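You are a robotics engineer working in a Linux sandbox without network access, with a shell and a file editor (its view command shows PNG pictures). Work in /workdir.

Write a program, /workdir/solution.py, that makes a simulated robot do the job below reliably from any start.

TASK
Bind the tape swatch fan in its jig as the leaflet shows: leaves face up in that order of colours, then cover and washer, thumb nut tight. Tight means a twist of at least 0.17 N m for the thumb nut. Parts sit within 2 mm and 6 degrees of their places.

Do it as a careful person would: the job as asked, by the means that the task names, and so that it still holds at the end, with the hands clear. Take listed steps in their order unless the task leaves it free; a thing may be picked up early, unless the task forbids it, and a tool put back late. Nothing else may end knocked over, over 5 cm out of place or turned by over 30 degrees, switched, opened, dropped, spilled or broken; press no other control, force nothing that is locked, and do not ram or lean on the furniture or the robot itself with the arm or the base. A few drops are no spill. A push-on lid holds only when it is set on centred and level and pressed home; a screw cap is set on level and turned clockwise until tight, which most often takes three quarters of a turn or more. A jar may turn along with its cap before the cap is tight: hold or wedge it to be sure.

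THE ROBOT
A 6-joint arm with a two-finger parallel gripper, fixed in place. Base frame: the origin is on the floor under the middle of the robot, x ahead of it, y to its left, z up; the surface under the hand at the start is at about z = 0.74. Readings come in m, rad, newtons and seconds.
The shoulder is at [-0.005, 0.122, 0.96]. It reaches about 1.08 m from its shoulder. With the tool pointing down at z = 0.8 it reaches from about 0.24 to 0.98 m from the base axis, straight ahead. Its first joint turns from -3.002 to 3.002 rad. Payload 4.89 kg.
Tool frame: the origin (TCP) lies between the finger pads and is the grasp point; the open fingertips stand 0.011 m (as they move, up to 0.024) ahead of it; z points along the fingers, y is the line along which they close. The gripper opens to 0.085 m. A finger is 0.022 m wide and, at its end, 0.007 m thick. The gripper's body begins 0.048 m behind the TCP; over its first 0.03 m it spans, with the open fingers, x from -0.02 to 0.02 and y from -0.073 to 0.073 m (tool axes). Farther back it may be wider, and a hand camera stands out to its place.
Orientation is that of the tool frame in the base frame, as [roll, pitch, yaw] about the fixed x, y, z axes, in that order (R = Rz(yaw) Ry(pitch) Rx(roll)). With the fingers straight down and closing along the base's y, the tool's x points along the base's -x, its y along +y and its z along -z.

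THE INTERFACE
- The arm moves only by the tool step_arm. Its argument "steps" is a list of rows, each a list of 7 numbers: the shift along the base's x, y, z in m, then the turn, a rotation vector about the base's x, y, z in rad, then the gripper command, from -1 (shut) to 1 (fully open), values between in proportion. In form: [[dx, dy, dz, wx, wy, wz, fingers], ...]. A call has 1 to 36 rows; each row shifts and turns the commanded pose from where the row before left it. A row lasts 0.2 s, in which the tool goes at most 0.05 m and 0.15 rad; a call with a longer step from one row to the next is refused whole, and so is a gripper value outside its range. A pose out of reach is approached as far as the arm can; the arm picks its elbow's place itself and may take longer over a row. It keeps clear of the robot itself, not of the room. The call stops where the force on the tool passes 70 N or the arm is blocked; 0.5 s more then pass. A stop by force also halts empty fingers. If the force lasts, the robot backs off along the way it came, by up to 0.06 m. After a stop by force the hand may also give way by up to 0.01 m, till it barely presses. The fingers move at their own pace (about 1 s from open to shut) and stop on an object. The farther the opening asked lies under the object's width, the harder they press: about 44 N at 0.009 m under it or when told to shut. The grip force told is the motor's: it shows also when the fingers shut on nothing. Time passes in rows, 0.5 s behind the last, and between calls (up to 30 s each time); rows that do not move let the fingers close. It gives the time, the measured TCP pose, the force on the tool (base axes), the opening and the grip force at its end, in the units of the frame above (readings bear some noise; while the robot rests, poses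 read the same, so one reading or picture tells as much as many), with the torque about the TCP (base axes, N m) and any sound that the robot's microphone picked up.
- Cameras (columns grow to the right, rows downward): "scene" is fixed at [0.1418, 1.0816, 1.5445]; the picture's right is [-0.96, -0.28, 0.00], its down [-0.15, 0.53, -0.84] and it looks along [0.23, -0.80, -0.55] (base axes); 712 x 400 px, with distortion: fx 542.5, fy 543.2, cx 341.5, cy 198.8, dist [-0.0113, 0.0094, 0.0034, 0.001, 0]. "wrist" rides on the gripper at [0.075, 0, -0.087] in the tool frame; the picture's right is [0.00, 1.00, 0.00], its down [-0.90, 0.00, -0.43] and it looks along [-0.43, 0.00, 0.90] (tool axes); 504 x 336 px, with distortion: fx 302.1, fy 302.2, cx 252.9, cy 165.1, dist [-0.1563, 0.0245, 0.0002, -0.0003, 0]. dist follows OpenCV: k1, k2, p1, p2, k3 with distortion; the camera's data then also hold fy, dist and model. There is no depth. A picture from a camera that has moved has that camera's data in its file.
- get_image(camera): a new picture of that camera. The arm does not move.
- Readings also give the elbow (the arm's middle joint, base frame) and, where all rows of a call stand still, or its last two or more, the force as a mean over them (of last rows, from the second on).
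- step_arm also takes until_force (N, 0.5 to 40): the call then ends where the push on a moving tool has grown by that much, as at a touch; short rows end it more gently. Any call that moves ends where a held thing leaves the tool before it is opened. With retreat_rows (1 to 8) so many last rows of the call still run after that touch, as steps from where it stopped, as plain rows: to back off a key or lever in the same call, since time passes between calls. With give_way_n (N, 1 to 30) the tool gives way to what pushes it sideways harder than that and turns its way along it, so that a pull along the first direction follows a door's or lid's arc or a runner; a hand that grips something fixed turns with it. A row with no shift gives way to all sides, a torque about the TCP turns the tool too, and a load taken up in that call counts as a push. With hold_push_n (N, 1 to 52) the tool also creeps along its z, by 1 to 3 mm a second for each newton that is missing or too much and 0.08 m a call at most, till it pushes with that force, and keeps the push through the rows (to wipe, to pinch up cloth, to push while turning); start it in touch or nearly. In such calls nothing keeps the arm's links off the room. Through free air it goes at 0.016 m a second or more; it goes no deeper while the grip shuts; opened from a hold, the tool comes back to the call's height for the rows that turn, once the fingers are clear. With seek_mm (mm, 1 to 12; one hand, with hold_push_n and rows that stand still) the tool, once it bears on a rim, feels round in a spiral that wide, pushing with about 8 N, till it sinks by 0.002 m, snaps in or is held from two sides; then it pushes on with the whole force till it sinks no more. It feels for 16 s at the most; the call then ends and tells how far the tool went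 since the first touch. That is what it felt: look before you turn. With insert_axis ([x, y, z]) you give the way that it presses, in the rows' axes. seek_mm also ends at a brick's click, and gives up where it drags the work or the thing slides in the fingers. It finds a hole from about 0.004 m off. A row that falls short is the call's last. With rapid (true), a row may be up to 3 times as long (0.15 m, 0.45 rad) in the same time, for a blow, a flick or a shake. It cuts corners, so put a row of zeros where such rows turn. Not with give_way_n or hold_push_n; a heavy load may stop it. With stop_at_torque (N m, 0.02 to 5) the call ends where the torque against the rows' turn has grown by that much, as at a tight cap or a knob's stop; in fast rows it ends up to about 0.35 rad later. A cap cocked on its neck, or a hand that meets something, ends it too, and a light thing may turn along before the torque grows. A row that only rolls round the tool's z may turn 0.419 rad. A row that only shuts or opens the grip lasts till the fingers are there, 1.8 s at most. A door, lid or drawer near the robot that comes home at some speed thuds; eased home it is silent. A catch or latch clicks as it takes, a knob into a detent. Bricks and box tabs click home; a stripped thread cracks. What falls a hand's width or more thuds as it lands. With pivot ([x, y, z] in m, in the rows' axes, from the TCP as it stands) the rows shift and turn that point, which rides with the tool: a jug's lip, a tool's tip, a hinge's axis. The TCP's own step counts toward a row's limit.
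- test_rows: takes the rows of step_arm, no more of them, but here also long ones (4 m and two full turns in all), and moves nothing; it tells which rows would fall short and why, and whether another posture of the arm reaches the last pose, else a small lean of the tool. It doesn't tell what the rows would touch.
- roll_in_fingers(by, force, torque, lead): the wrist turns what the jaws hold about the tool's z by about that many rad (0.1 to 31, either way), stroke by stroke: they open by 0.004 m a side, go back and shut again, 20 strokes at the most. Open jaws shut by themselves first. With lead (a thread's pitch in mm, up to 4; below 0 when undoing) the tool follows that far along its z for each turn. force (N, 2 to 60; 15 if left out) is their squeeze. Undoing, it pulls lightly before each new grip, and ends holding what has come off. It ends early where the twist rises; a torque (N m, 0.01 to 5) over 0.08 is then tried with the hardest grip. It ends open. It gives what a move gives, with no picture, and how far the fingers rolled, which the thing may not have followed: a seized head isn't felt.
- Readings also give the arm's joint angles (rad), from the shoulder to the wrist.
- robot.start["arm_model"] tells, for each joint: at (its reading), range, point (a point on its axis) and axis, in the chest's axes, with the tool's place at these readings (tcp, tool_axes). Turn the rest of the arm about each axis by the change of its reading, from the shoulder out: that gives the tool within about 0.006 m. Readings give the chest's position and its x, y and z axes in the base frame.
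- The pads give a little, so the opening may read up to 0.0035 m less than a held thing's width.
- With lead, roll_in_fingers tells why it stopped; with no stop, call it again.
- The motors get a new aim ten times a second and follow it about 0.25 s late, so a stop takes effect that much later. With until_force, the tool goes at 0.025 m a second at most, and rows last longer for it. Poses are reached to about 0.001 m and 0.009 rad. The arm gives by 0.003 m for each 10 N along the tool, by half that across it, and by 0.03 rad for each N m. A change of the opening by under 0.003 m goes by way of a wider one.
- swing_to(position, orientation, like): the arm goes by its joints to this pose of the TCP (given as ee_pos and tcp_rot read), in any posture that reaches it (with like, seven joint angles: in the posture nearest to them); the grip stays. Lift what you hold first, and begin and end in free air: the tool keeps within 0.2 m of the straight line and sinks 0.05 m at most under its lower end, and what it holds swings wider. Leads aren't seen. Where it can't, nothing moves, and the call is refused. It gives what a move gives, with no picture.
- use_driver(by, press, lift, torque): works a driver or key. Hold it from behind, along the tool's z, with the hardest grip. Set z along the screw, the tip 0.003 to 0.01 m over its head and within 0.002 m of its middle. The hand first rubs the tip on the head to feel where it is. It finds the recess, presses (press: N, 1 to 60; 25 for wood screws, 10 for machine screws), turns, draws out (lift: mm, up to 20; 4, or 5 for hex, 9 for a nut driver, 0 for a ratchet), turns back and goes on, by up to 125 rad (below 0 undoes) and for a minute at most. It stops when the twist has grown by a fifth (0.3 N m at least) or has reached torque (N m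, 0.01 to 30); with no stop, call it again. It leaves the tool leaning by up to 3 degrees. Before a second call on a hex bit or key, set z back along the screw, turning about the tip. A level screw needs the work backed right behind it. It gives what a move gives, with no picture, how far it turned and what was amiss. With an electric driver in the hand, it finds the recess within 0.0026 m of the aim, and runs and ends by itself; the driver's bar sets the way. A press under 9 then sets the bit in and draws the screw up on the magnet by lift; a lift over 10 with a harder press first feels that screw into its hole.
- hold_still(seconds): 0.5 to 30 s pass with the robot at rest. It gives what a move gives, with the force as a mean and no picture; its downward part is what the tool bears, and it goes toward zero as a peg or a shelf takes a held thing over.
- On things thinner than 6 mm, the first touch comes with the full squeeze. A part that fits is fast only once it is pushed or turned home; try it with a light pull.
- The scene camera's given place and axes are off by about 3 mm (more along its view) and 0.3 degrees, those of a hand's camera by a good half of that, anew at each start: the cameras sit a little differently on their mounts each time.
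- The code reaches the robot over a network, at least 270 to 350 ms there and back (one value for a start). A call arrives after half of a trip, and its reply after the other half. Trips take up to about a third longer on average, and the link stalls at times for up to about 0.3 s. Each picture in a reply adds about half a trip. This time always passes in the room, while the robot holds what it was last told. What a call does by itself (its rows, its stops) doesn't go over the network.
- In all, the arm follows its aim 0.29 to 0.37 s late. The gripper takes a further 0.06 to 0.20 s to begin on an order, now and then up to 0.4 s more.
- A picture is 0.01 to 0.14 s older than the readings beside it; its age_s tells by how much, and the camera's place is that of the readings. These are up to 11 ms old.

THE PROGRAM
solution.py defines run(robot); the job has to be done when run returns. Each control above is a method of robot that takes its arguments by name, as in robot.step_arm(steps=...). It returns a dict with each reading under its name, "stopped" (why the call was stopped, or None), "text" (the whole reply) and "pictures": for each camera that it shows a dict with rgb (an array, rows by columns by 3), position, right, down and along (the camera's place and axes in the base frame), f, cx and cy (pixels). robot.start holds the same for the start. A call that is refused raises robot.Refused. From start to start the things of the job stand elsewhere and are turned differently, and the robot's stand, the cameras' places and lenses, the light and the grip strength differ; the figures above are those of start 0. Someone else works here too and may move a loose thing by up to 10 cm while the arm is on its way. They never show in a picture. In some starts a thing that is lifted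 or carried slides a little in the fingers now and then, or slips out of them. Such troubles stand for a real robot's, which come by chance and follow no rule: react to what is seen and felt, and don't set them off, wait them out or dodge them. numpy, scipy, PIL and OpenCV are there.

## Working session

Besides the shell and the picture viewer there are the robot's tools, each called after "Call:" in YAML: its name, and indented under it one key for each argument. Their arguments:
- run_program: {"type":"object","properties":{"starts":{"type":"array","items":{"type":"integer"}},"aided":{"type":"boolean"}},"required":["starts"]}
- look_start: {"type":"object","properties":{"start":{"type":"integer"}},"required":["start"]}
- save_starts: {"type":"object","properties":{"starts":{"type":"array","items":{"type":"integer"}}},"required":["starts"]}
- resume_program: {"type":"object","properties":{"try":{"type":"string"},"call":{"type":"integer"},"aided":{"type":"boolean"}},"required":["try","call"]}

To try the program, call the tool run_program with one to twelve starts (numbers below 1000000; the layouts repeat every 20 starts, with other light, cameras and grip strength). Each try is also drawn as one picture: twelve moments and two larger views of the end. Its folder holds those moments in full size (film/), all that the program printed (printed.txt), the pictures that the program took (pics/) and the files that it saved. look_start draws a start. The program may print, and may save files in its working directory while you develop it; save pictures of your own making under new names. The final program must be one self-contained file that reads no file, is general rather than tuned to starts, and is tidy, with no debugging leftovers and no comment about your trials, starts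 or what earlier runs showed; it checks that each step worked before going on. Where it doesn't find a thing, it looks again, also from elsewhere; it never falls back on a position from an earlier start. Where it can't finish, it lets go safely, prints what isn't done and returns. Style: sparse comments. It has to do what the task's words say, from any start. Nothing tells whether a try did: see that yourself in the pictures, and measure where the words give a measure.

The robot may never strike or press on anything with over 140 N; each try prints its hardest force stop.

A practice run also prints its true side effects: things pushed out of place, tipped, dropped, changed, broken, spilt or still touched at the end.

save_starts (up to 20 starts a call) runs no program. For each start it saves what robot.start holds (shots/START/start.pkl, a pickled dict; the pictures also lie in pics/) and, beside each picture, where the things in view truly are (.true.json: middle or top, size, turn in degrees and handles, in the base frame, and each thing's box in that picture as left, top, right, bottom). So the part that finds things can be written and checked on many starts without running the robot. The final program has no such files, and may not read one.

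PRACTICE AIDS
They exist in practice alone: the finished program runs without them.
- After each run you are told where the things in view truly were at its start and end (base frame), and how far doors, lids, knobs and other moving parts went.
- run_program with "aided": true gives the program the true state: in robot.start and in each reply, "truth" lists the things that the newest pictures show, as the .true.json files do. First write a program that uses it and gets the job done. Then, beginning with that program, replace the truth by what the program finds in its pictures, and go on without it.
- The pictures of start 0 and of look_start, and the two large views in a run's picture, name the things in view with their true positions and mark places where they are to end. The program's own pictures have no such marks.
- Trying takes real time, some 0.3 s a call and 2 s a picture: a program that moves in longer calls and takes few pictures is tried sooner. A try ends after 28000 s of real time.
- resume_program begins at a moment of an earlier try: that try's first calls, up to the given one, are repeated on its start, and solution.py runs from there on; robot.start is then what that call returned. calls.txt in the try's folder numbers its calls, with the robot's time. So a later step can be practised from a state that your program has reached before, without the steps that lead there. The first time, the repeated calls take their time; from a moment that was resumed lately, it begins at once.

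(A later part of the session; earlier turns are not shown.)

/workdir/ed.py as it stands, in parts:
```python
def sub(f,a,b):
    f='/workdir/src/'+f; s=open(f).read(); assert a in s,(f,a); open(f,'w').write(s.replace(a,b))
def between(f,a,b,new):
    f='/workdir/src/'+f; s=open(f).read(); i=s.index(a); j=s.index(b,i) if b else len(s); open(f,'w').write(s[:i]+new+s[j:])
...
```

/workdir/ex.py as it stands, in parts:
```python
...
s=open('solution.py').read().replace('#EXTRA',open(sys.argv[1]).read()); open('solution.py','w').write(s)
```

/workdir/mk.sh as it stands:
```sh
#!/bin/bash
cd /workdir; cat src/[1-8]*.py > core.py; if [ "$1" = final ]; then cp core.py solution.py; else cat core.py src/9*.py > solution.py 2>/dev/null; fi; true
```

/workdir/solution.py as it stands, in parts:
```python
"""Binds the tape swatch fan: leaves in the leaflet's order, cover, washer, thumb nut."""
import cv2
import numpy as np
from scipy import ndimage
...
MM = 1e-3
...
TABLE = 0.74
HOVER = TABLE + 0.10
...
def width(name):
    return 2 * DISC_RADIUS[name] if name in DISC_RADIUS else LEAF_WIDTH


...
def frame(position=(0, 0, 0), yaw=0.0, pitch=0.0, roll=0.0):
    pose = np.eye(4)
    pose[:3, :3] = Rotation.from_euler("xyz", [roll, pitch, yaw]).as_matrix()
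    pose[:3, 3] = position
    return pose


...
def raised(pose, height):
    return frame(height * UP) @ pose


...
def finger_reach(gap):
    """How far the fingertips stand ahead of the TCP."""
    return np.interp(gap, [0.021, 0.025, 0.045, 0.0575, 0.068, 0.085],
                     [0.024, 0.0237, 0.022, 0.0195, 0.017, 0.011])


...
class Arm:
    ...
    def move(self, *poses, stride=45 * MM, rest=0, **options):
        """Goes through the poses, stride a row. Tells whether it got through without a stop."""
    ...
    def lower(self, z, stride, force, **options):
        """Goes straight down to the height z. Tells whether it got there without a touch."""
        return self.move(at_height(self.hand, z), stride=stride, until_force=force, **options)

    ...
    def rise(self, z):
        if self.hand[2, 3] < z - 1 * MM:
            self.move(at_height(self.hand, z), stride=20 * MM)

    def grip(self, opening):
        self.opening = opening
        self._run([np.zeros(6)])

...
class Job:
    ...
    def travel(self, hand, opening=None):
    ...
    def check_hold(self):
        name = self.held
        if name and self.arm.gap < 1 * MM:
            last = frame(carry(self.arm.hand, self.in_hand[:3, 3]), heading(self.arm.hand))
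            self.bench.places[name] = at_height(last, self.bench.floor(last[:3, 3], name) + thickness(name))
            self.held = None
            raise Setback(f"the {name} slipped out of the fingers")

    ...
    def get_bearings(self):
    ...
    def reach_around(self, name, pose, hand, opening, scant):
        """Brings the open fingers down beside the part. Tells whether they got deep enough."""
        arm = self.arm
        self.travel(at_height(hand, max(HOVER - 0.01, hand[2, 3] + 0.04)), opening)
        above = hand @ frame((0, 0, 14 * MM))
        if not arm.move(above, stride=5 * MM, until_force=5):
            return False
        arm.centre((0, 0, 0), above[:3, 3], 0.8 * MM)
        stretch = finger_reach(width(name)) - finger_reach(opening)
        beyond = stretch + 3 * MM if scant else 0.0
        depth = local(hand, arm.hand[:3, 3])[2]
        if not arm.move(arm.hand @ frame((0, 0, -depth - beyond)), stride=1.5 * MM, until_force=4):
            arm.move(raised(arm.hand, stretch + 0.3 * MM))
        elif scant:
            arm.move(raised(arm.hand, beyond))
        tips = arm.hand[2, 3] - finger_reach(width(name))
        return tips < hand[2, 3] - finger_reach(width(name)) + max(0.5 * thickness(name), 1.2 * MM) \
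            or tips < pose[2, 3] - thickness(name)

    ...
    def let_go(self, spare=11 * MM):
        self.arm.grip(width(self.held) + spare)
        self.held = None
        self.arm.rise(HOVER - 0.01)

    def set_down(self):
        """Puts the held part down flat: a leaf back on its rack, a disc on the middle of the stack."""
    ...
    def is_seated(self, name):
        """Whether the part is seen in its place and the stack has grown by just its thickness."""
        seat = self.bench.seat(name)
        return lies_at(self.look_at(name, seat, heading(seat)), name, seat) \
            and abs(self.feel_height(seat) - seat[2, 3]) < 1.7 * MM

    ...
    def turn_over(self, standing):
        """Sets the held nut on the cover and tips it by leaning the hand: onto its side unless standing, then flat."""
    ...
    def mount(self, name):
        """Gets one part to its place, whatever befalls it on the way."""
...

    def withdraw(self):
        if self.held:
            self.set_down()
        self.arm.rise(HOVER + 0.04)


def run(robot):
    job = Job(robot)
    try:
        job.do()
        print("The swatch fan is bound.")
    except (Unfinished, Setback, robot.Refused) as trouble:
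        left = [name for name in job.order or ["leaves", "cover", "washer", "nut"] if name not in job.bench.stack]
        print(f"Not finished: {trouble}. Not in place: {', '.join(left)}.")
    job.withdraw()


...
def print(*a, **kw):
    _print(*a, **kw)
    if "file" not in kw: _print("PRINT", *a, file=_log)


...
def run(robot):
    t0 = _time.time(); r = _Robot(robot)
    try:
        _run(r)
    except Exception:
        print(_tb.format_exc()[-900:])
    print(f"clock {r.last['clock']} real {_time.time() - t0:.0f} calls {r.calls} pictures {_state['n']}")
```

```bash
cd /workdir && cat src/20_view.py
```

```text
class Camera:
    """What is learnt about the hand camera: its mount's error and its colour cast."""

    def __init__(self):
        self.mount = np.zeros(6)
        self.cast = np.zeros(2)

    def balance(self, views):
        """Sets the colour cast so that the table top has the colour of wood."""
        area = patch((0.45, 0.75), (-0.5, 0.3), 5 * MM, TABLE)
        samples = []
        for view in views:
            values, seen = view.sample(view.raw_chroma, area)
            samples.append(values[seen])
        samples = np.concatenate(samples)
        wood = np.median(samples, axis=0)
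        for radius in (0.3, 0.15, 0.08):
            wood = np.median(samples[np.linalg.norm(samples - wood, axis=1) < radius], axis=0)
        self.cast = wood - WOOD


class View:
    """A picture of the hand camera with the geometry to measure in it."""

    def __init__(self, picture, camera, tool, gap):
        self.camera, self.tool = camera, tool
        self.rgb = np.asarray(picture["rgb"])[:, :, :3].astype(np.float32)
        self.focal = np.array([picture["f"], picture.get("fy", picture["f"])])
        self.centre = np.array([picture["cx"], picture["cy"]])
        self.distortion = np.array(picture.get("dist", np.zeros(5)), float)
        u, _, vt = np.linalg.svd(np.column_stack([picture[k] for k in ("right", "down", "along")]))
        self.given = frame(picture["position"])
        self.given[:3, :3] = u @ vt
        smooth = cv2.GaussianBlur(self.rgb, (0, 0), 0.7)
        level = np.log(smooth + 1) - 0.2 * np.log(1 - smooth / 265)  # undoes the squeeze of highlights
        self.raw_chroma = level[..., [0, 2]] - level[..., 1:2]
        self.light = smooth.mean(axis=2)
        red, green, blue = np.moveaxis(smooth, 2, 0)
        self.contrast = np.dstack([self.light, 1.5 * (red - green), 1.2 * ((red + green) / 2 - blue)])
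        self.clear = self._clear_of_fingers(gap)

    @property
    def pose(self):
        return nudged(self.given, self.camera.mount)

    @property
    def chroma(self):
        return (self.raw_chroma - self.camera.cast).astype(np.float32)

    def _clear_of_fingers(self, gap):
        tip, half = finger_reach(gap), gap / 2
        mask = np.ones(self.light.shape, np.uint8)
        for side in (-1, 1):
            pad = box((-0.011, 0.011), (side * half, side * (half + 0.007)), (tip, tip - 0.038))
            link = np.vstack([box((-0.014, 0.014), (side * (half + 0.002), side * (half + 0.02)), (tip - 0.028,)),
                              box((-0.02, 0.02), (side * 0.011, side * 0.066), (-0.048,))])
            for corners in (pad, link):
                hull = cv2.convexHull(self.project(carry(self.tool, corners)).round().astype(np.int32))
                cv2.fillConvexPoly(mask, hull, 0)
        margin = 5 if self.camera.mount.any() else 15
        return cv2.erode(mask, np.ones((margin, margin), np.uint8)).astype(np.float32)

    def project(self, points):
        ahead = local(self.pose, points)
        depth = np.maximum(ahead[..., 2], 1e-3)
        x, y = ahead[..., 0] / depth, ahead[..., 1] / depth
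        r2 = np.minimum(x * x + y * y, 2.0)
        k1, k2, p1, p2, k3 = self.distortion
        radial = 1 + r2 * (k1 + r2 * (k2 + r2 * k3))
        bent = np.stack([x * radial + 2 * p1 * x * y + p2 * (r2 + 2 * x * x),
                         y * radial + p1 * (r2 + 2 * y * y) + 2 * p2 * x * y], axis=-1)
        return bent * self.focal + self.centre

    def at(self, image, pixels):
        """The image's values at the pixels, and which of them show the scene."""
        shape = pixels.shape[:-1]
        flat = np.clip(pixels, -1e4, 1e4).reshape(-1, shape[-1], 2).astype(np.float32)
        values = cv2.remap(image, flat, None, cv2.INTER_LINEAR, borderMode=cv2.BORDER_REPLICATE)
        seen = cv2.remap(self.clear, flat, None, cv2.INTER_LINEAR) > 0.99
        return values.reshape(shape + image.shape[2:]), seen.reshape(shape)

    def sample(self, image, points):
        return self.at(image, self.project(points))

    def likeness(self, name):
        """Per pixel, from 0 to 1, how much it has the named thing's colour."""
        chroma, shade = self.chroma, np.array(SHADES[name], np.float32)
        from_wood = np.linalg.norm(chroma - WOOD, axis=2)
        if shade.any():
            strength = np.clip(chroma @ shade / (shade @ shade), 0.6, 1.4)
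            away = np.linalg.norm(chroma - strength[..., None] * shade, axis=2)
            spread = 0.06 + 0.14 * np.linalg.norm(shade)
        else:
            away, spread = np.linalg.norm(chroma, axis=2), 0.16
        near = np.exp(-0.5 * (away / spread) ** 4)
        return (near * np.clip(0.5 + (from_wood - away) / 0.12, 0, 1)).astype(np.float32)

    def plan(self, image, z, step, around=None, radius=None):
        """The image seen from above on the level z: grid points, values, visibility."""
        if around is None:
            eye = self.pose[:3, 3]
            around, radius = eye[:2], 1.5 * (eye[2] - z)
        low = np.maximum(WORK_AREA[0], around[:2] - radius)
        high = np.maximum(np.minimum(WORK_AREA[1], around[:2] + radius), low + 4 * step)
        grid = patch((low[0], high[0]), (low[1], high[1]), step, z)
        values, seen = self.sample(image, grid)
        return grid, values, seen


def best_place(grid, values, shape, radius, yaws):
    """Slides and turns shape(x, y), a map of weights, over a plan. Gives (score, pose)."""
    step = grid[0, 1, 0] - grid[0, 0, 0]
    span = np.arange(-int(radius / step), int(radius / step) + 1) * step
    x, y = np.meshgrid(span, span)
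    best = (-np.inf, None)
    for yaw in yaws:
        cos, sin = np.cos(yaw), np.sin(yaw)
        weights = shape(cos * x + sin * y, cos * y - sin * x).astype(np.float32)
        weights /= np.where(weights > 0, weights[weights > 0].sum(), -weights[weights < 0].sum())
        score = cv2.filter2D(values.astype(np.float32), -1, weights, borderType=cv2.BORDER_CONSTANT)
        peak = np.unravel_index(score.argmax(), score.shape)
        if score[peak] > best[0]:
            best = (float(score[peak]), frame(grid[peak], yaw))
    return best


def peaks(values, spacing, count):
    """Indices of the highest separate maxima."""
    rows, cols = np.nonzero((values == ndimage.maximum_filter(values, spacing)) & (values > 0.1))
    order = np.argsort(-values[rows, cols])[:count]
    return list(zip(rows[order], cols[order]))


def find_edges(view, points, outward, inside, reach):
    """For outline points, the edge nearby where the thing's colour (inside) ends.

    Gives the edge pixels, the normals in the picture and a weight from 0 to 1 for each.
    """
    pixels = view.project(points)
    along = view.project(points + 1e-4 * outward[1]) - pixels
    along /= np.linalg.norm(along, axis=1, keepdims=True) + 1e-12
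    normals = along[:, ::-1] * [1, -1]
    away = view.project(points + 1e-4 * outward[0]) - pixels
    normals *= np.where(np.sum(normals * away, axis=1) < 0, -1, 1)[:, None]
    offsets = np.arange(-reach - 2, reach + 2.01, 0.5)
    line = pixels[:, None] + offsets[:, None] * normals[:, None]
    profile = sum(view.at(view.contrast, line + shift * along[:, None])[0] for shift in (-1, 0, 1)) / 3
    member, seen = view.at(inside, line)
    slope = np.linalg.norm(profile[:, 2:] - profile[:, :-2], axis=2)[:, 2:-2]
    slope /= np.sqrt(np.maximum(profile[:, 3:-3, 0], 20) / 100)
    drop = np.clip(member[:, :-6] - member[:, 6:], 0, 1)
    offsets = offsets[3:-3]
    score = np.sqrt(slope) * (0.15 + drop) * np.exp(-0.5 * (offsets / reach) ** 2)
    rows = np.arange(len(points))
    index = 1 + score[:, 1:-1].argmax(axis=1)
    for _ in range(2):
        index = np.clip(index + np.argmax([slope[rows, index + k] for k in (-1, 0, 1)], axis=0) - 1,
                        1, len(offsets) - 2)
    before, top, after = (slope[rows, index + k] for k in (-1, 0, 1))
    shift = np.clip(0.5 * (after - before) / np.maximum(2 * top - before - after, 1e-6), -1, 1)
    weight = np.clip((top - 1.5) / 5, 0, 1) * np.clip(0.3 + 2 * drop[rows, index], 0, 1)
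    visible = seen[:, len(seen[0]) // 2 - 3:len(seen[0]) // 2 + 4].all(axis=1) & seen[rows, index + 3]
    found = pixels + (offsets[index] + 0.5 * shift)[:, None] * normals
    return found, normals, weight * visible, visible


def fit_outline(views, insides, outline, start, slack, reaches=(8, 5, 3, 2)):
    """Fits a pose to the edges in the views. slack is the spread allowed in each of its six ways.

    outline(pose, eye) gives points with their outward and running directions in the thing's frame.
    Gives the pose and the share of the visible outline that lies on an edge.
    """
    slack, change, support = np.asarray(slack, float), np.zeros(6), 0.0
    for reach in reaches:
        pose, matches = nudged(start, change * slack), []
        for view, inside in zip(views, insides):
            points, *directions = outline(local(pose, view.pose[:3, 3]))
            directions = [d @ pose[:3, :3].T for d in directions]
            matches.append((view, points, *find_edges(view, carry(pose, points), directions, inside, reach)))
        weights = np.concatenate([m[4] for m in matches])
        visible = np.concatenate([m[5] for m in matches])
        if weights.sum() < 5:
            return start, 0.0

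        def misses(values):
            moved = nudged(start, values * slack)
            return np.concatenate([np.sum((view.project(carry(moved, points)) - found) * normals, axis=1)
                                   for view, points, found, normals, _, _ in matches])

        scale = reach / 4
        for _ in range(4):
            miss = misses(change)
            jacobian = np.column_stack([(misses(change + 1e-3 * axis) - miss) / 1e-3 for axis in np.eye(6)])
            trust = weights / (1 + (miss / scale) ** 2) / (2 * scale) ** 2
            change = change - np.linalg.solve(jacobian.T @ (trust[:, None] * jacobian) + np.eye(6),
                                              jacobian.T @ (trust * miss) + change)
        on_edge = (np.abs(misses(change)) < 1.0) * np.minimum(1, 2 * weights)
        support = on_edge.sum() / max(visible.sum(), 0.5 * len(visible))
    return nudged(start, change * slack), support


def ring(radius, count, centre=(0, 0, 0)):
    """Points on a level circle, with their outward directions."""
    angles = np.linspace(0, 2 * np.pi, count, endpoint=False)
    outward = np.column_stack([np.cos(angles), np.sin(angles), np.zeros(count)])
    return centre + radius * outward, outward


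def silhouette(points, outward, depth, eye):
    """The rim of an upright wall, taken at its foot where the eye sees the wall."""
    facing = np.sum((eye - points) * outward, axis=1) > 0
    return points - depth * facing[:, None] * UP, outward, np.cross(UP, outward)


def leaf_rim():
    half_x, half_y = LEAF_LENGTH / 2 - LEAF_CORNER, LEAF_WIDTH / 2 - LEAF_CORNER
    points, outward = ring(LEAF_CORNER, 24)
    corner = np.abs(outward[:, :2]).min(axis=1) > 0.1
    points, outward = list(points[corner] + np.sign(outward[corner]) * [half_x, half_y, 0]), list(outward[corner])
    for side in (-1, 1):
        for x in np.linspace(-half_x, half_x, 36):
            points.append([x, side * LEAF_WIDTH / 2, 0])
            outward.append([0, side, 0])
        for y in np.linspace(-half_y, half_y, 16):
            points.append([side * LEAF_LENGTH / 2, y, 0])
            outward.append([side, 0, 0])
    return np.array(points), np.array(outward, float)


LEAF_RIM = leaf_rim()


def leaf_outline(eye, with_hole=True):
    points, outward = LEAF_RIM
    if with_hole:
        hole, away = ring(HOLE_RADIUS, 20, (HOLE_X, 0, 0))
        points, outward = np.vstack([points, hole]), np.vstack([outward, -away])
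    return silhouette(points, outward, 1 * MM, eye)


def disc_outline(name):
    chamfer = CHAMFER[name]

    def outline(eye):
        rim = silhouette(*ring(DISC_RADIUS[name], 60, -chamfer * UP), thickness(name) - 2 * chamfer, eye)
        points, away = ring(BORE_RADIUS[name], 30, -0.7 * MM * UP)
        bore = silhouette(points, -away, 0.8 * MM * (name == "washer"), eye)
        return [np.vstack(pair) for pair in zip(rim, bore)]
    return outline


def standing_nut_outline(eye):
    """The outline of the nut seen from its side: the rims of both faces and the flanks between them."""
    radius, depth = DISC_RADIUS["nut"] + 0.4 * MM, thickness("nut")
    towards = eye * [1, 1, 0] / np.linalg.norm(eye[:2])
    sides = np.repeat([np.cross(UP, towards), np.cross(towards, UP)], 14, axis=0)
    parts = [(radius * sides - np.tile(np.linspace(0.15, 0.85, 14), 2)[:, None] * depth * UP, sides,
              np.tile(UP, (len(sides), 1)))]
    for z, side in ((0.0, 1), (-depth, -1)):
        rim, outward = ring(0.9 * radius, 72, z * UP)
        shown = (outward @ towards) * np.sign(side * (z - eye[2])) > 0.55
        parts.append((rim[shown], np.tile(side * UP, (shown.sum(), 1)), np.cross(UP, outward[shown])))
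    return [np.vstack(column) for column in zip(*parts)]


def post_outline(lowest):
    """Both flanks of the post from the height lowest up, and the far rim of its top."""
    def outline(eye):
        towards = eye * [1, 1, 0] / np.linalg.norm(eye[:2])
        across = np.cross(UP, towards)
        heights = np.arange(lowest - POST_HEIGHT, -1.5 * MM, 1 * MM)[:, None] * UP
        sides = np.repeat([across, -across], len(heights), axis=0)
        top, outward = ring(POST_RADIUS, 24, (0, 0, -0.6 * MM))
        far = outward @ towards < -0.3
        return (np.vstack([np.tile(heights, (2, 1)) + POST_RADIUS * sides, top[far]]),
                np.vstack([sides, outward[far]]),
                np.vstack([np.tile(UP, (len(sides), 1)), np.cross(UP, outward[far])]))
    return outline


def in_box(x, y, half_x, half_y, centre_x=0.0):
    return (np.abs(x - centre_x) <= half_x) & (np.abs(y) <= half_y)


def leaf_shape(x, y):
    inside = in_box(x, y, LEAF_LENGTH / 2, LEAF_WIDTH / 2)
    return 2.0 * inside - in_box(x, y, LEAF_LENGTH / 2 + 8 * MM, LEAF_WIDTH / 2 + 8 * MM)


def nest_shape(x, y):
    def nest(grow):
        return (in_box(x, y, 70 * MM + grow, 22.5 * MM + grow) | in_box(x, y, 78.5 * MM + grow, 12 * MM + grow)
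                | in_box(x, y, 50 * MM + grow, 31 * MM + grow, 10 * MM))
    return nest(0) * np.where(nest(-8 * MM), 1.2, 2.0) - nest(8 * MM)


def leaflet_shape(x, y):
    """The sheet's lower edge, lying along y with the sheet beyond it and the table around it."""
    half = LEAFLET_WIDTH / 2
    sheet = in_box(x, y, 0.012, half, 0.012)
    return sheet * np.where(np.abs(y) > half - 0.03, 4.0, 1.0) - ~sheet * (
        in_box(x, y, 0.01, half, -0.01) + 4.0 * in_box(x, y, 0.01, half + 0.035, 0.002))


def spot_shapes(view, name, z, shape, radius, count=2):
    """Where a long thing of that colour and shape may lie in the view: (score, pose) pairs."""
    grid, values, seen = view.plan(view.likeness(name), z, 2 * MM)
    values = values * seen
    blobs = ndimage.uniform_filter(values, 17) - 0.7 * ndimage.uniform_filter(values, 61)
    spots = []
    for row, col in peaks(blobs, 61, count):
        window = np.s_[max(row - 70, 0):row + 71, max(col - 70, 0):col + 71]
        turn = np.pi if shape is leaf_shape else 2 * np.pi
        spots.append(best_place(grid[window], values[window], shape, radius, np.arange(0, turn, 3 * DEG)))
    return spots


def spot_discs(view, name, z, count=3):
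    grid, values, seen = view.plan(view.likeness(name), z, 1.5 * MM)
    span = np.arange(-16, 17) * 1.5 * MM
    x, y = np.meshgrid(span, span)
    radius = np.hypot(x, y) / DISC_RADIUS[name]

    def mean_over(mask, image):
        return cv2.filter2D(image, -1, (mask / mask.sum()).astype(np.float32))

    around = np.where(seen, values, 0.5).astype(np.float32)
    sectors = [mean_over((radius > 1.35) & (radius < 1.9) & (x * a + y * b > 0), around)
               for a, b in ((1, 0), (-1, 0), (0, 1), (0, -1))]
    score = mean_over((radius > 0.35) & (radius < 0.95), values * seen) - 1.5 * np.max(sectors, axis=0)
    return [(float(score[peak]), frame(grid[peak])) for peak in peaks(score, 21, count)]


def leaf_colouring(view, name, pose):
    """Per pixel, how much it looks like the plain card of the leaf seen at pose."""
    ends = np.concatenate([patch((side * 58 * MM - 8 * MM, side * 58 * MM + 8 * MM), (-18 * MM, 18 * MM), 2 * MM)
                           for side in (-1, 1)])
    likeness = view.likeness(name)
    chroma, seen = view.sample(view.chroma, carry(pose, ends))
    seen &= view.sample(likeness, carry(pose, ends))[0] > 0.5
    if seen.sum() < 10:
        return likeness
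    if name == "cover":
        dark = np.percentile(view.sample(view.light, carry(pose, ends))[0][seen], 50)
        return likeness * np.clip(2.2 - view.light / dark / 1.5, 0, 1).astype(np.float32)
    strength = np.linalg.norm(chroma[seen], axis=1)
    plain = np.median(chroma[seen][strength >= np.median(strength)], axis=0)
    spread = 0.4 * min(np.linalg.norm(plain - WOOD), np.linalg.norm(plain)) + 0.03
    return np.exp(-0.5 * (np.linalg.norm(view.chroma - plain, axis=2) / spread) ** 2).astype(np.float32)


def roughness(view, pose, x_range):
    """How patterned that stretch of a leaf is, leaving out the hole."""
    area = patch(x_range, (-18 * MM, 18 * MM), 1 * MM)
    light, seen = view.sample(view.light, carry(pose, area))
    level = np.log(light + 10)
    detail = np.abs(level - ndimage.gaussian_filter(level, 5))
    seen &= np.hypot(np.abs(area[..., 0]) - HOLE_X, area[..., 1]) > 9 * MM
    return detail[seen].mean() if seen.sum() > 50 else np.nan


def hole_contrast(view, pose):
    rims = [view.sample(view.contrast, carry(pose, ring(radius, 16, (HOLE_X, 0, 0))[0][None]))[0][0]
            for radius in (0.4 * HOLE_RADIUS, 1.8 * HOLE_RADIUS)]
    return np.linalg.norm(rims[0].mean(axis=0) - rims[1].mean(axis=0)) / (rims[1][:, 0].mean() + 10)


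def fit_leaf(view, name, guess):
    """The pose of a leaf that lies about at guess, either way round, and the fit's support."""
    inside = [leaf_colouring(view, name, guess)]
    slack = [5 * MM, 5 * MM, 8 * MM, 6 * DEG, 6 * DEG, 4 * DEG]
    pose, _ = fit_outline([view], inside, lambda eye: leaf_outline(eye, False), guess, slack, (10, 6, 4))
    ways = [pose, pose @ frame(yaw=np.pi)]
    pose = max(ways, key=lambda way: 0.1 * hole_contrast(view, way)
               - np.nan_to_num(roughness(view, way, (45 * MM, 64 * MM)), nan=0.04))
    return fit_outline([view], inside, leaf_outline, pose, slack, (3, 2))


def leaf_merit(view, name, pose, support, post):
    """From 0 to 1, how surely the fitted pose is that leaf's. Its hole must show, unless the post fills it."""
    if head_colour(view, pose) != name:
        return 0.0
    seen = view.sample(view.light, carry(pose, LEAF_RIM[0][None]))[1].mean()
    threaded = np.linalg.norm((carry(pose, (HOLE_X, 0, 0)) - post)[:2]) < 3 * MM
    return support * min(1.0, threaded + hole_contrast(view, pose) / 0.3) * min(1.0, seen / 0.8)


def disc_colouring(view, name, pose):
    """Per pixel, how much it looks like the disc seen at pose, and not like wood in its shadow."""
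    inside, radius = view.likeness(name), DISC_RADIUS[name]
    if on_its_side(pose):
        return inside * np.clip((-0.7 - view.chroma[..., 1]) / 0.15, 0, 1)
    face = np.median(view.sample(view.light, carry(pose, ring(0.6 * radius, 24)[0][None]))[0])
    off_middle = np.hypot(*(np.indices(inside.shape)[::-1] - view.project(pose[:3, 3])[:, None, None]))
    off_middle *= np.linalg.norm(view.pose[:3, 3] - pose[:3, 3]) / view.focal[0]
    wall = (off_middle > 0.55 * radius) & (name == "nut")
    return np.where(wall, inside, inside * np.clip(3 * view.light / face - 1.6, 0, 1)).astype(np.float32)


def fit_disc(views, name, guess, slack):
    """The pose of the washer or nut near guess, and the fit's support."""
    insides = [disc_colouring(view, name, guess) for view in views]
    if on_its_side(guess):
        return fit_outline(views, insides, standing_nut_outline, guess, slack, (10, 7, 4, 2, 2))
    return fit_outline(views, insides, disc_outline(name), guess, slack, (6, 4, 2, 2))


def fit_loose_disc(views, name, guess):
    """Like fit_disc for a disc that lies free. The nut is also tried leaning and on its side."""
    half = thickness(name) / 2 * UP
    middle = frame(carry(guess, -half))
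    leans = [(0, 0)]
    if name == "nut":
        leans += [(yaw, 25) for yaw in range(0, 360, 60)] + [(yaw, 90) for yaw in range(0, 180, 30)]
    starts = [middle @ frame(yaw=yaw * DEG, pitch=pitch * DEG) @ frame(half) for yaw, pitch in leans]
    fits = [fit_disc(views, name, start, STANDING_SLACK if on_its_side(start) else DISC_SLACK) for start in starts]
    return max(fits, key=lambda fit: fit[1] - 0.1 * tilt(fit[0]))


def face_share(view, name, pose):
    """How much of a disc's face at pose has its colour. On its side, both ends must have it."""
    if on_its_side(pose):
        rims = np.array([ring(0.7 * DISC_RADIUS[name], 24, -depth * UP)[0] for depth in (2 * MM, 10 * MM)])
        return view.sample(disc_colouring(view, name, pose), carry(pose, rims))[0].mean(axis=1).prod()
    return view.sample(view.likeness(name), carry(pose, ring(0.7 * DISC_RADIUS[name], 24)[0][None]))[0].mean()


def collar_is_up(view, pose):
    """Whether the held nut is upside down: then the step round its collar mirrors the dark fingers."""
    _, outward = ring(1.0, 120)
    sides = outward[(outward[:, 0] > -0.2) & (outward[:, 0] < 0.65)]
    face, rim = (view.sample(view.light, carry(pose, radius * sides[None]))[0] for radius in (8 * MM, 10.8 * MM))
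    return np.median(rim / face) < 0.38


def lies_at(view, name, pose):
    """Whether the view shows the part's colour and outline at just that pose."""
    slack = [0.7 * MM, 0.7 * MM, 0.4 * MM, 0.3 * DEG, 0.2 * DEG, 0.7 * DEG]
    if name in DISC_RADIUS:
        return fit_disc([view], name, pose, slack)[1] > 0.4 and face_share(view, name, pose) > 0.4
    _, support = fit_outline([view], [leaf_colouring(view, name, pose)], lambda eye: leaf_outline(eye, False),
                             pose, slack, (3, 2))
    return support > 0.45 and head_colour(view, pose) == name


def screw_pixels(view, jig):
    """The middles of those of the jig's screw heads that the view shows, by index."""
    found, grey = {}, view.chroma[..., 1].copy()
    area = patch((-9 * MM, 9 * MM), (-9 * MM, 9 * MM), 0.25 * MM)
    rim = np.hypot(area[..., 0], area[..., 1]) > 7 * MM
    for index, screw in enumerate(carry(jig, SCREWS)):
        values, seen = view.sample(grey, area + screw)
        weight = np.clip((values - np.median(values[rim]) - 0.08) / 0.12, 0, 1)
        labels, count = ndimage.label(weight > 0)
        if not count:
            continue
        weight *= labels == 1 + np.argmax(ndimage.sum(weight, labels, range(1, count + 1)))
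        middle = np.tensordot(weight, area, 2) / weight.sum()
        distance = np.linalg.norm(area - middle, axis=2)
        size = np.sqrt(weight.sum() / np.pi) * 0.25 * MM
        if 2.6 * MM < size < 4.6 * MM and weight[distance > size + 1.2 * MM].sum() < 0.02 * weight.sum() \
                and seen[distance < 5 * MM].all():
            found[index] = view.project(screw + middle)
    return found


def calibrate(camera, views, jig, spread):
    """Solves for the jig's place and the camera's mount, which may change by about spread, from the jig's screws.

    Gives the jig's pose and how many sightings of screws agree with it.
    """
    mount, scales = camera.mount, np.repeat(spread, 3)

    def placed(values):
        camera.mount = mount + values[:6]
        return jig @ frame((values[6], values[7], 0), values[8])

    values = np.zeros(9)
    for _ in range(3):
        seen = [(view, screw_pixels(view, placed(values))) for view in views]
        if sum(len(pixels) for _, pixels in seen) < 4:
            return placed(np.zeros(9)), 0

        def misses(trial):
            screws = carry(placed(trial), SCREWS)
            return np.concatenate([view.project(screws[index]) - pixel for view, pixels in seen
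                                   for index, pixel in pixels.items()] + [0.2 * trial[:6] / scales])

        result = least_squares(misses, values, loss="soft_l1", f_scale=0.25, x_scale=1e-3)
        values = result.x
    good = np.linalg.norm(result.fun[:-6].reshape(-1, 2), axis=1) < 0.7
    return placed(values), int(good.sum())


def fit_post(views, guess, lowest):
    slack = [1.5 * MM, 1.5 * MM, 0.01 * MM, 1e-4, 1e-4, 1e-4]
    return fit_outline(views, [view.likeness("nut") for view in views], post_outline(lowest),
                       frame(guess), slack, (4, 3, 2))




def head_colour(view, pose):
    """Which leaf has the colour of the plain end at pose, if any."""
    head = np.concatenate([patch((47 * MM, 64 * MM), band, 2 * MM) for band in ((-17 * MM, -8 * MM), (8 * MM, 17 * MM))])
    chroma, seen = view.sample(view.chroma, carry(pose, head))
    if seen.mean() < 0.3:
        return None
    shades = {**COLOURS, "cover": (0, 0), None: WOOD}
    return min(shades, key=lambda name: np.linalg.norm(np.median(chroma[seen], axis=0) - shades[name]))


def spot_leaflet(views):
    """Where the middle of the sheet's lower edge may be, x pointing under the sheet: (score, pose)."""
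    grid = patch(*WORK_AREA.T, 4 * MM, TABLE)
    plans = [view.sample(view.likeness("washer"), grid) for view in views]
    paper = (0.004 + sum(values * seen for values, seen in plans)) / (0.01 + sum(seen for _, seen in plans))
    return best_place(grid, paper, leaflet_shape, 0.25, np.arange(-60, 61, 2) * DEG)


def read_leaflet(view, edge):
    """The colours of the leaves added in panels 2 to 10, or None where they cannot be told."""
    sheet = edge @ frame(pitch=-LEAFLET_SLOPE)
    shades = 0.76 * np.array(list(COLOURS.values()))  # print is paler than the card
    costs = []
    for panel in range(1, len(COLOURS) + 1):
        row, column = divmod(panel, 5)
        middle = FIRST_PANEL - PANEL_PITCH * [row, column, 0]
        area = carry(sheet, middle + patch((-0.04, 0.03), (-0.036, 0.036), 1 * MM))
        (chroma, seen), (light, _) = view.sample(view.chroma, area), view.sample(view.light, area)
        paper = seen & (light >= np.percentile(light, 70))
        band = np.s_[12:-12, 30:54]
        if seen[band].mean() < 0.8 or not paper.any():
            return None
        chroma = (chroma - np.median(chroma[paper], axis=0))[band].reshape(-1, 2)
        ink = np.linalg.norm(chroma, axis=1) + np.log(np.median(light[paper]) / (light[band].ravel() + 1))
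        printed = np.median(chroma[ink >= np.percentile(ink, 75)], axis=0)
        costs.append(np.linalg.norm(printed - shades, axis=1))
    panels, colours = linear_sum_assignment(np.square(costs))
    if np.array(costs)[panels, colours].max() > 0.35:
        return None
    return [list(COLOURS)[colour] for colour in colours]
```

```bash
cd /workdir && cat src/90_dev.py; cat ex.py; echo ------; cat x5.py; echo -----; cat x3.py; echo ----; cat sh.sh; cat ed.py
```

```text
# ---- development wrapper (not part of the final program) ----
import pickle as _pickle, time as _time, traceback as _tb, copy as _copy
np.set_printoptions(precision=2, suppress=True, linewidth=200)
_log = open("log.txt", "w", buffering=1)
_state = {"n": 0, "job": None}


def _say(*a):
    print(*a, file=_log)


def _p(pose):
    if pose is None: return "None"
    r, p, y = Rotation.from_matrix(pose[:3, :3]).as_euler("xyz", degrees=True)
    return f"({pose[0,3]*1e3:.1f},{pose[1,3]*1e3:.1f},{pose[2,3]*1e3:.1f} y{y:.1f} p{p:.1f} r{r:.1f})"


def _fmt(x):
    if isinstance(x, np.ndarray) and x.shape == (4, 4): return _p(x)
    if isinstance(x, (tuple, list)) and len(x) < 6: return "[" + ", ".join(map(_fmt, x)) + "]"
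    if isinstance(x, View): return f"view{x.n}"
    if isinstance(x, float): return f"{x:.4f}"
    return str(x)[:60]


class _Robot:
    def __init__(s, r):
        s.r, s.start, s.Refused = r, r.start, r.Refused; s.calls = 0
        if "ee_pos" not in s.start: s.start = r.hold_still(seconds=0.5)
        s.last = s.start
    def __getattr__(s, name):
        def call(**kw):
            out = getattr(s.r, name)(**kw); s.calls += 1
            if name == "get_image":
                _state["n"] += 1; _state["truth"] = out.get("truth", [])
                pic = dict(out["pictures"]["wrist"]); 
                _pickle.dump({"pictures": {"wrist": pic}, "truth": out.get("truth", []), "arm": {k: s.last[k] for k in ("ee_pos", "tcp_rot", "finger_gap")},
                              "mount": _state["job"].arm.camera.mount, "cast": _state["job"].arm.camera.cast}, open(f"p{_state['n']:03d}.pkl", "wb"))
                _say(f"      #{s.calls} picture {_state['n']}")
            else:
                s.last = out
                o = {k: v for k, v in kw.items() if k != "steps"}
                extra = {k: v for k, v in out.items() if k not in s.start and k not in ("taken", "truth", "mean force") and not k.startswith("joints")}
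                _say(f"      #{s.calls} t{out['clock']} {name[:4]} n{len(kw.get('steps', []))} {o or ''} {_p(frame(out['ee_pos'], *out['tcp_rot'][::-1]) @ TOOL_IN_HAND)} F{out['ft_force']} T{out['torque']} gap{out['finger_gap']*1e3:.1f} {('STOP ' + out['stopped']) if out['stopped'] else ''} {extra or ''}")
                if name != "step_arm" or "seek_mm" in kw: _say("      TEXT", [l for l in out["text"].split("\n") if l.split(":")[0] not in out or l.startswith("stopped")])
                if name != "step_arm" and out.get("truth"): _say("      TRUTH", [(t["centre"], t["yaw"], t["tilt"]) for t in out["truth"] if t["name"] == "thumb nut"])
            return out
        return call


def _trace(owner, name, after=None):
    f = getattr(owner, name)
    def g(s, *a, **kw):
        quiet = name in ("fit_part", "is_seated", "sightings")
        if not quiet: _say(f"> {name}", *map(_fmt, a))
        out = f(s, *a, **kw)
        if name == "fit_part" and out[1] < 0.2 and _state["job"].arm.hand[2, 3] > 1.0: return out
        if out is not None or after: _say(f"  < {name}", *(map(_fmt, a[:2]) if quiet else []), "=", _fmt(out), after(s) if after else "")
        return out
    setattr(owner, name, g)


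for _n in "locate inspect pick reach_around thread start_nut let_go set_down tighten is_seated feel_height fit_part sightings mount survey turn_over bring_nut".split(): _trace(Job, _n)
_trace(Job, "measure_held", lambda s: _p(s.in_hand))
_fd = fit_disc
def fit_disc(views, name, guess, slack):
    out = _fd(views, name, guess, slack)
    if slack is not DISC_SLACK and slack is not STANDING_SLACK: _say("  < fit_disc", name, len(views), _fmt(out))
    return out
_fl = fit_loose_disc
def fit_loose_disc(views, name, guess):
    out = _fl(views, name, guess)
    if len(views) > 1: _say("  < fit_loose", name, _fmt(out), [(t["centre"], t["yaw"], t["tilt"]) for t in _state.get("truth", []) if t["name"].endswith(name)])
    return out
_trace(Job, "measure_post", lambda s: f"post {s.bench.post*1e3} in jig {local(s.bench.jig, s.bench.post)*1e3}")
_trace(Job, "find_jig", lambda s: f"{_p(s.bench.jig)} mount {s.arm.camera.mount*1e3}")
_trace(Job, "read_order", lambda s: f"{_p(s.bench.leaflet)} {s.order}")
_look, _init, _run, _mount = Arm.look, Job.__init__, run, Job.mount
def _look2(s):
    v = _look(s); v.n = _state["n"]; return v
def _init2(s, r):
    _init(s, r); _state["job"] = s
def _mount2(s, name):
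    _pickle.dump({"bench": s.bench.__dict__, "camera": s.arm.camera.__dict__, "order": s.order, "calls": s.arm.robot.calls}, open(f"state_{name}.pkl", "wb"))
    return _mount(s, name)
Arm.look, Job.__init__, Job.mount = _look2, _init2, _mount2
_print = print
def print(*a, **kw):
    _print(*a, **kw)
    if "file" not in kw: _print("PRINT", *a, file=_log)


RESUME = None
#RESUME
if RESUME:
    import base64 as _b64
    _saved = _pickle.loads(_b64.b64decode(RESUME))
    def _do(s):
        s.bench.__dict__.update(_saved["bench"]); s.arm.camera.__dict__.update(_saved["camera"]); s.order = _saved["order"]
        s.arm.opening = s.arm.gap; s.arm.robot.calls = _saved["calls"]
        for name in s.order[len(s.bench.stack):]:
            if name == "washer": s.measure_post()
            s.mount(name)
    Job.do = _do
#EXTRA


def run(robot):
    t0 = _time.time(); r = _Robot(robot)
    try:
        _run(r)
    except Exception:
        print(_tb.format_exc()[-900:])
    print(f"clock {r.last['clock']} real {_time.time() - t0:.0f} calls {r.calls} pictures {_state['n']}")
import sys,os
os.system('/workdir/mk.sh')
s=open('solution.py').read().replace('#EXTRA',open(sys.argv[1]).read()); open('solution.py','w').write(s)
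------
class _Done(Exception): pass
def _do(s):
    arm, bench = s.arm, s.bench
    s.get_bearings(); rng = np.random.default_rng(int(arm.reading["ee_pos"][0] * 1e5))
    s.mount("cover")
    def truth():
        r = arm.robot.r.get_image(camera="scene")
        return [(t["centre"], t["tilt"]) for t in r["truth"] if t["name"] == "thumb nut"]
    def fake_start(): raise _Done
    s.start_nut = fake_start
    def recover(what):
        t = truth(); n = arm.robot.calls
        try: s.mount("nut")
        except _Done: print(what, t, "->", truth(), arm.robot.calls - n)
    recover("start")
    for k in range(5):
        try:
            if k == 0:
                s.turn_over(False); what = "upended"
            else:
                goal = frame([bench.jig[0, 3] + rng.uniform(-0.12, 0.03), bench.jig[1, 3] + rng.uniform(-0.1, 0.1), HOVER - 0.005], rng.uniform(1.2, 2.0), pitch=0.0 if k > 2 else 0.6)
                s.travel(goal); arm.grip(width("nut") + 10 * MM); arm.move(arm.hand, rest=10); arm.grip(0.0)
                try: s.check_hold()
                except Setback: pass
                what = "dropped"
            recover(what)
        except Setback as e: print("setback", e); recover("again")
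    s.set_down()
Job.do = _do
-----
import os
def _do(s):
    arm, bench = s.arm, s.bench
    s.get_bearings(); rng = np.random.default_rng(int(arm.reading["ee_pos"][0] * 1e5))
    full = {"nut": "thumb nut", "washer": "nylon washer"}
    def truth(name):
        r = arm.robot.r.get_image(camera="scene")
        ts = [t for t in r["truth"] if t["name"] == full.get(name, "swatch leaf")]
        if name not in full: ts = [t for t in ts if t["tilt"] > 1 or abs(t["centre"][2] - 0.753) > 0.001]
        return [(t["centre"], t["yaw"], t["tilt"]) for t in ts]
    for name in ("nut", "washer", "red"):
        for k in range(5):
            try:
                if s.held: s.set_down()
                pose = s.locate(name)
                s.pick(name, pose)
                s.travel(s.hand_for(raised(bench.seat(name), 0.065)) @ frame((0, 0.06, 0))); s.measure_held()
                goal = frame([bench.jig[0, 3] + rng.uniform(-0.12, 0.0), bench.jig[1, 3] + rng.uniform(-0.1, 0.15), HOVER - 0.005], np.pi / 2)
                s.travel(goal); arm.grip(width(name) + 10 * MM); arm.move(arm.hand, rest=10)
                x, y, _ = carry(arm.hand, s.in_hand[:3, 3]); bench.places[name], s.held = frame((x, y, TABLE + 10 * MM), heading(arm.hand)), None
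                print("dropped", name, np.round([x, y], 3), "->", truth(name))
            except Setback as e: print("setback", e)
            except Unfinished as e: print("LOST", e); break
Job.do = _do
----
#!/bin/bash
sed "s/'until_force'/uf/; s/'give_way_n'/gw/; s/: the force on the tool changed.*//; s/^ *//; s/stopped in //; s/ step / /" | cut -c1-${1:-170}
def sub(f,a,b):
    f='/workdir/src/'+f; s=open(f).read(); assert a in s,(f,a); open(f,'w').write(s.replace(a,b))
def between(f,a,b,new):
    f='/workdir/src/'+f; s=open(f).read(); i=s.index(a); j=s.index(b,i) if b else len(s); open(f,'w').write(s[:i]+new+s[j:])
H,V,A,B,J,D='10_head.py 20_view.py 30_arm.py 40_bench.py 50_job.py 90_dev.py'.split()
```

```bash
cd /workdir && sed -n 270,345p runs/020_start23/log.txt | ./sh.sh 190; python3 ex.py x5.py; python3 -c "import ast;ast.parse(open('solution.py').read())"
```

```text
< fit_disc washer 1 [(497.1,-90.8,821.3 y90.4 p-3.9 r-0.1), 0.7988]
< measure_held = None (0.6,-0.1,-19.3 y-0.0 p-3.9 r0.1)
#120 t243.8 n7  (557.5,-225.8,833.8 y90.0 p-0.2 r-0.0) F[0.2, 0.7, 0.7] T[0.01, 0.04, 0.0] gap21.5  
#121 t245.3 n1  (557.5,-225.6,833.8 y90.0 p-0.2 r-0.0) F[-0.1, -0.8, -0.8] T[0.02, -0.04, 0.01] gap32.4  
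#122 t248.5 n11  (557.5,-225.6,833.8 y90.0 p-0.2 r-0.0) F[-0.8, 0.4, 0.4] T[0.0, 0.01, -0.03] gap32.4  
PRINT dropped washer [ 0.56 -0.23] -> [([0.557, -0.276, 0.741], 62.0, 0)]
> locate washer
> inspect washer (557.6,-224.9,750.0 y90.0 p0.0 r0.0)
#123 t250.5 n2  (557.1,-266.0,840.2 y89.9 p-0.2 r-0.1) F[0.1, -0.7, -0.2] T[-0.01, 0.02, -0.01] gap85.1  
#124 picture 32
< fit_part view32 washer = [(556.5,-225.3,750.1 y89.9 p-8.0 r1.3), 0.0000] 
< fit_part view32 washer = [(557.4,-275.7,741.3 y0.0 p0.4 r5.1), 1.0000] 
< sightings washer [view32] = [[0.6991, (557.4,-275.7,741.3 y0.0 p0.4 r5.1)]] 
< fit_part view32 washer = [(557.4,-276.7,738.9 y0.0 p0.6 r3.1), 1.0000] 
#125 t253.3 n3  (557.2,-315.3,840.4 y90.0 p0.1 r0.4) F[-0.1, -0.3, 0.9] T[-0.01, -0.01, -0.02] gap85.1  
#126 picture 33
< fit_part view33 washer = [(557.2,-275.2,740.9 y0.3 p3.7 r6.7), 1.0000] 
#127 t255.4 n3  (508.3,-315.0,839.6 y90.0 p0.1 r0.3) F[0.1, 0.4, 0.5] T[0.03, 0.02, 0.02] gap85.1  
#128 picture 34
< fit_disc washer 2 [(557.3,-274.7,743.3 y0.3 p5.0 r7.6), 0.9944]
< inspect = (557.3,-274.7,743.3 y0.3 p5.0 r7.6) 
< locate = (557.3,-274.7,743.3 y0.3 p5.0 r7.6) 
> pick washer (557.3,-274.7,743.3 y0.3 p5.0 r7.6)
> reach_around washer (557.3,-274.7,743.3 y0.3 p5.0 r7.6) (557.2,-274.6,764.4 y90.0 p0.0 r0.0) 0.0360 True
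#129 t258.6 n3  (557.2,-273.1,831.8 y89.9 p0.4 r-0.1) F[0.1, -0.6, 1.1] T[0.01, 0.0, -0.04] gap36.7  
#130 t261.6 n11 {uf: 5} (557.4,-275.5,778.0 y90.4 p-0.1 r0.2) F[0.2, -0.3, 0.9] T[-0.01, 0.0, -0.03] gap36.5  
#131 t262.8 n1  (557.4,-275.5,778.1 y90.4 p-0.1 r0.2) F[0.7, 0.5, 0.2] T[0.0, -0.01, 0.01] gap36.5  
#132 t263.9 n1  (557.3,-275.5,778.1 y90.4 p-0.1 r0.2) F[0.0, 0.3, -0.9] T[0.01, 0.06, -0.02] gap36.5  
#133 t265.0 n1  (557.3,-275.5,778.1 y90.4 p-0.1 r0.2) F[0.2, -0.4, -0.1] T[0.01, 0.02, -0.01] gap36.5  
#134 t266.1 n1  (556.7,-274.3,778.1 y90.4 p-0.1 r0.2) F[1.0, -0.7, -0.5] T[-0.01, 0.03, -0.02] gap36.5  
#135 t269.4 n12 {uf: 4} (557.6,-273.5,762.9 y90.4 p-0.1 r0.2) F[0.2, 0.1, -0.3] T[0.0, -0.02, 0.02] gap36.5 STOP row 12
#136 t270.6 n1  (557.4,-273.9,765.1 y90.4 p-0.1 r0.2) F[0.6, 0.2, -0.3] T[0.01, 0.03, -0.01] gap36.5  
< reach_around = True 
#137 t272.5 n1  (557.3,-273.9,765.8 y90.4 p-0.3 r-0.2) F[-0.8, -0.1, 1.4] T[-0.01, 0.01, -0.02] gap0.0  
#138 t274.2 n1  (557.2,-273.6,764.7 y90.4 p-0.3 r-0.2) F[0.8, -0.2, 0.0] T[-0.02, 0.02, 0.01] gap36.1  
PRINT setback the fingers missed the washer
> locate washer
> inspect washer (557.3,-274.7,743.3 y0.3 p5.0 r7.6)
#139 t277.1 n4  (557.8,-274.8,830.8 y90.4 p-0.3 r-0.3) F[1.0, 0.7, 0.3] T[0.01, 0.03, -0.01] gap36.1  
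#140 t279.0 n2  (556.1,-313.4,839.9 y89.8 p0.0 r0.2) F[-0.1, -0.2, 0.0] T[0.0, -0.01, -0.03] gap85.2  
#141 picture 35
< fit_part view35 washer = [(551.3,-275.8,740.2 y-0.1 p1.1 r4.0), 1.0000] 
#142 t281.1 n3  (506.7,-311.7,840.6 y89.8 p0.0 r0.1) F[-0.4, 0.3, 0.5] T[0.02, 0.0, -0.04] gap85.2  
#143 picture 36
< fit_disc washer 2 [(551.5,-275.2,742.4 y0.2 p3.9 r5.6), 0.9833]
< inspect = (551.5,-275.2,742.4 y0.2 p3.9 r5.6) 
< locate = (551.5,-275.2,742.4 y0.2 p3.9 r5.6) 
> pick washer (551.5,-275.2,742.4 y0.2 p3.9 r5.6)
> reach_around washer (551.5,-275.2,742.4 y0.2 p3.9 r5.6) (551.4,-275.1,764.3 y90.0 p0.0 r0.0) 0.0360 True
#144 t283.9 n3  (551.7,-275.9,830.1 y89.8 p-0.1 r0.2) F[0.3, 0.4, -0.6] T[0.0, 0.04, 0.01] gap35.5  
#145 t287.1 n11 {uf: 5} (551.1,-275.5,776.3 y89.8 p-0.1 r0.2) F[-1.0, -0.6, -0.3] T[-0.02, 0.0, 0.0] gap35.5  
#146 t290.2 n11 {uf: 4} (551.1,-275.7,763.1 y89.8 p-0.1 r0.2) F[-0.3, -0.4, -0.4] T[0.04, 0.01, -0.03] gap35.5 STOP row 11
#147 t291.5 n1  (551.1,-276.0,764.7 y89.8 p-0.1 r0.2) F[1.0, -0.2, -0.2] T[0.01, 0.0, 0.01] gap35.5  
< reach_around = True 
#148 t293.6 n1  (551.2,-275.9,765.7 y89.8 p0.3 r0.0) F[0.4, 0.2, 3.6] T[0.04, 0.02, -0.02] gap0.0  
#149 t295.3 n1  (551.1,-275.6,764.8 y89.8 p0.3 r0.0) F[-0.4, 1.4, 0.1] T[0.01, 0.0, 0.0] gap36.1  
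PRINT setback the fingers missed the washer
> locate washer
> inspect washer (551.5,-275.2,742.4 y0.2 p3.9 r5.6)
#150 t297.7 n4  (551.4,-276.0,830.2 y89.8 p0.3 r-0.1) F[-0.6, -0.2, 0.0] T[-0.01, -0.02, 0.02] gap36.1  
#151 t299.6 n2  (551.5,-314.9,839.7 y90.4 p-0.1 r0.2) F[0.3, -0.3, 0.0] T[0.0, -0.02, 0.01] gap85.4  
#152 picture 37
< fit_part view37 washer = [(555.9,-275.5,745.5 y0.4 p7.7 r1.2), 0.0518] 
< fit_part view37 washer = [(541.4,-275.7,743.2 y-0.4 p-9.5 r5.0), 0.9889] 
< sightings washer [view37] = [[0.6416, (541.4,-275.7,743.2 y-0.4 p-9.5 r5.0)]] 
< fit_part view37 washer = [(541.4,-276.0,741.3 y-0.3 p-8.2 r3.7), 1.0000] 
#153 t301.9 n3  (502.1,-315.1,840.8 y90.4 p-0.1 r0.1) F[-0.1, 1.3, 0.0] T[0.01, -0.04, 0.02] gap85.4  
#154 picture 38
< fit_disc washer 2 [(541.8,-276.0,741.0 y0.1 p2.6 r4.8), 1.0000]
< inspect = (541.8,-276.0,741.0 y0.1 p2.6 r4.8) 
< locate = (541.8,-276.0,741.0 y0.1 p2.6 r4.8) 
> pick washer (541.8,-276.0,741.0 y0.1 p2.6 r4.8)
> reach_around washer (541.8,-276.0,741.0 y0.1 p2.6 r4.8) (541.7,-275.9,763.0 y90.0 p0.0 r0.0) 0.0360 True
#155 t305.1 n3  (542.5,-276.5,830.2 y89.8 p-0.2 r0.2) F[0.3, -0.1, 0.2] T[-0.02, 0.03, -0.01] gap35.7  
#156 t308.2 n11 {uf: 5} (539.8,-275.4,776.9 y89.8 p0.2 r0.0) F[-0.7, 0.6, 0.5] T[-0.01, -0.01, 0.0] gap35.7  
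#157 t309.3 n1  (540.8,-274.7,776.1 y89.8 p0.2 r0.0) F[0.3, -0.2, 0.1] T[0.02, -0.01, 0.01] gap35.7  
```

```bash
cd /workdir && cat > e10.py <<'EOF'
from ed import *
sub(J,"""            arm.move(raised(arm.hand, stretch + 0.3 * MM))
""","""            arm.move(raised(arm.hand, max(0.0, stretch - 1.2 * MM)))  # the tips are to graze what the part lies on
""")
between(J,"    def withdraw(self):","def run(robot)",'''    def withdraw(self):
        """Leaves the hand empty, open and clear of the work."""
        if self.held:
            with contextlib.suppress(Setback):
                self.set_down()
        if self.held:
            self.arm.lower(TABLE + finger_reach(0), 2 * MM, 4)
            self.let_go()
        self.arm.rise(HOVER + 0.04)


''')
sub(J,"""    job.withdraw()""","""    with contextlib.suppress(robot.Refused):
        job.withdraw()""")
sub(H,"import cv2\n","import contextlib\n\nimport cv2\n")
sub(V,"(4, 3, 2))\n\n\n\n\ndef head_colour","(4, 3, 2))\n\n\ndef head_colour")
EOF
python3 e10.py
cat > x7.py <<'EOF'
class _Done(Exception): pass
def _do(s):
    arm, bench = s.arm, s.bench
    s.get_bearings(); rng = np.random.default_rng(int(arm.reading["ee_pos"][0] * 1e5))
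    s.mount("cover")
    def truth(name):
        r = arm.robot.r.get_image(camera="scene")
        return [(t["centre"], t["tilt"]) for t in r["truth"] if t["name"].endswith(name)]
    def fake_start(*a): raise _Done
    s.start_nut = fake_start; real_thread = s.thread; s.thread = fake_start
    def recover(what, name):
        t = truth(name); n = arm.robot.calls
        try: s.mount(name)
        except _Done: print(what, t, "->", truth(name), arm.robot.calls - n)
    def drop(name, pitch):
        goal = frame([bench.jig[0, 3] + rng.uniform(-0.12, 0.03), bench.jig[1, 3] + rng.uniform(-0.1, 0.1), HOVER - 0.005], rng.uniform(1.2, 2.0), pitch=pitch)
        s.travel(goal); arm.grip(width(name) + 10 * MM); arm.move(arm.hand, rest=10); arm.grip(0.0)
        try: s.check_hold()
        except Setback: pass
    recover("start", "nut")
    for k in range(3):
        try:
            if k == 0: s.turn_over(False); what = "upended"
            else: drop("nut", 0.6 * (k < 2)); what = "dropped"
            recover(what, "nut")
        except Setback as e: print("setback", e); recover("again", "nut")
    s.set_down()
    recover("start", "washer")
    for k in range(2):
        drop("washer", 0.0); recover("dropped", "washer")
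    real_thread("washer"); s.let_go(); print("seated", s.is_seated("washer"))
Job.do = _do
EOF
python3 ex.py x7.py; python3 -c "import ast;ast.parse(open('solution.py').read())"
```

```text
(no output)
```

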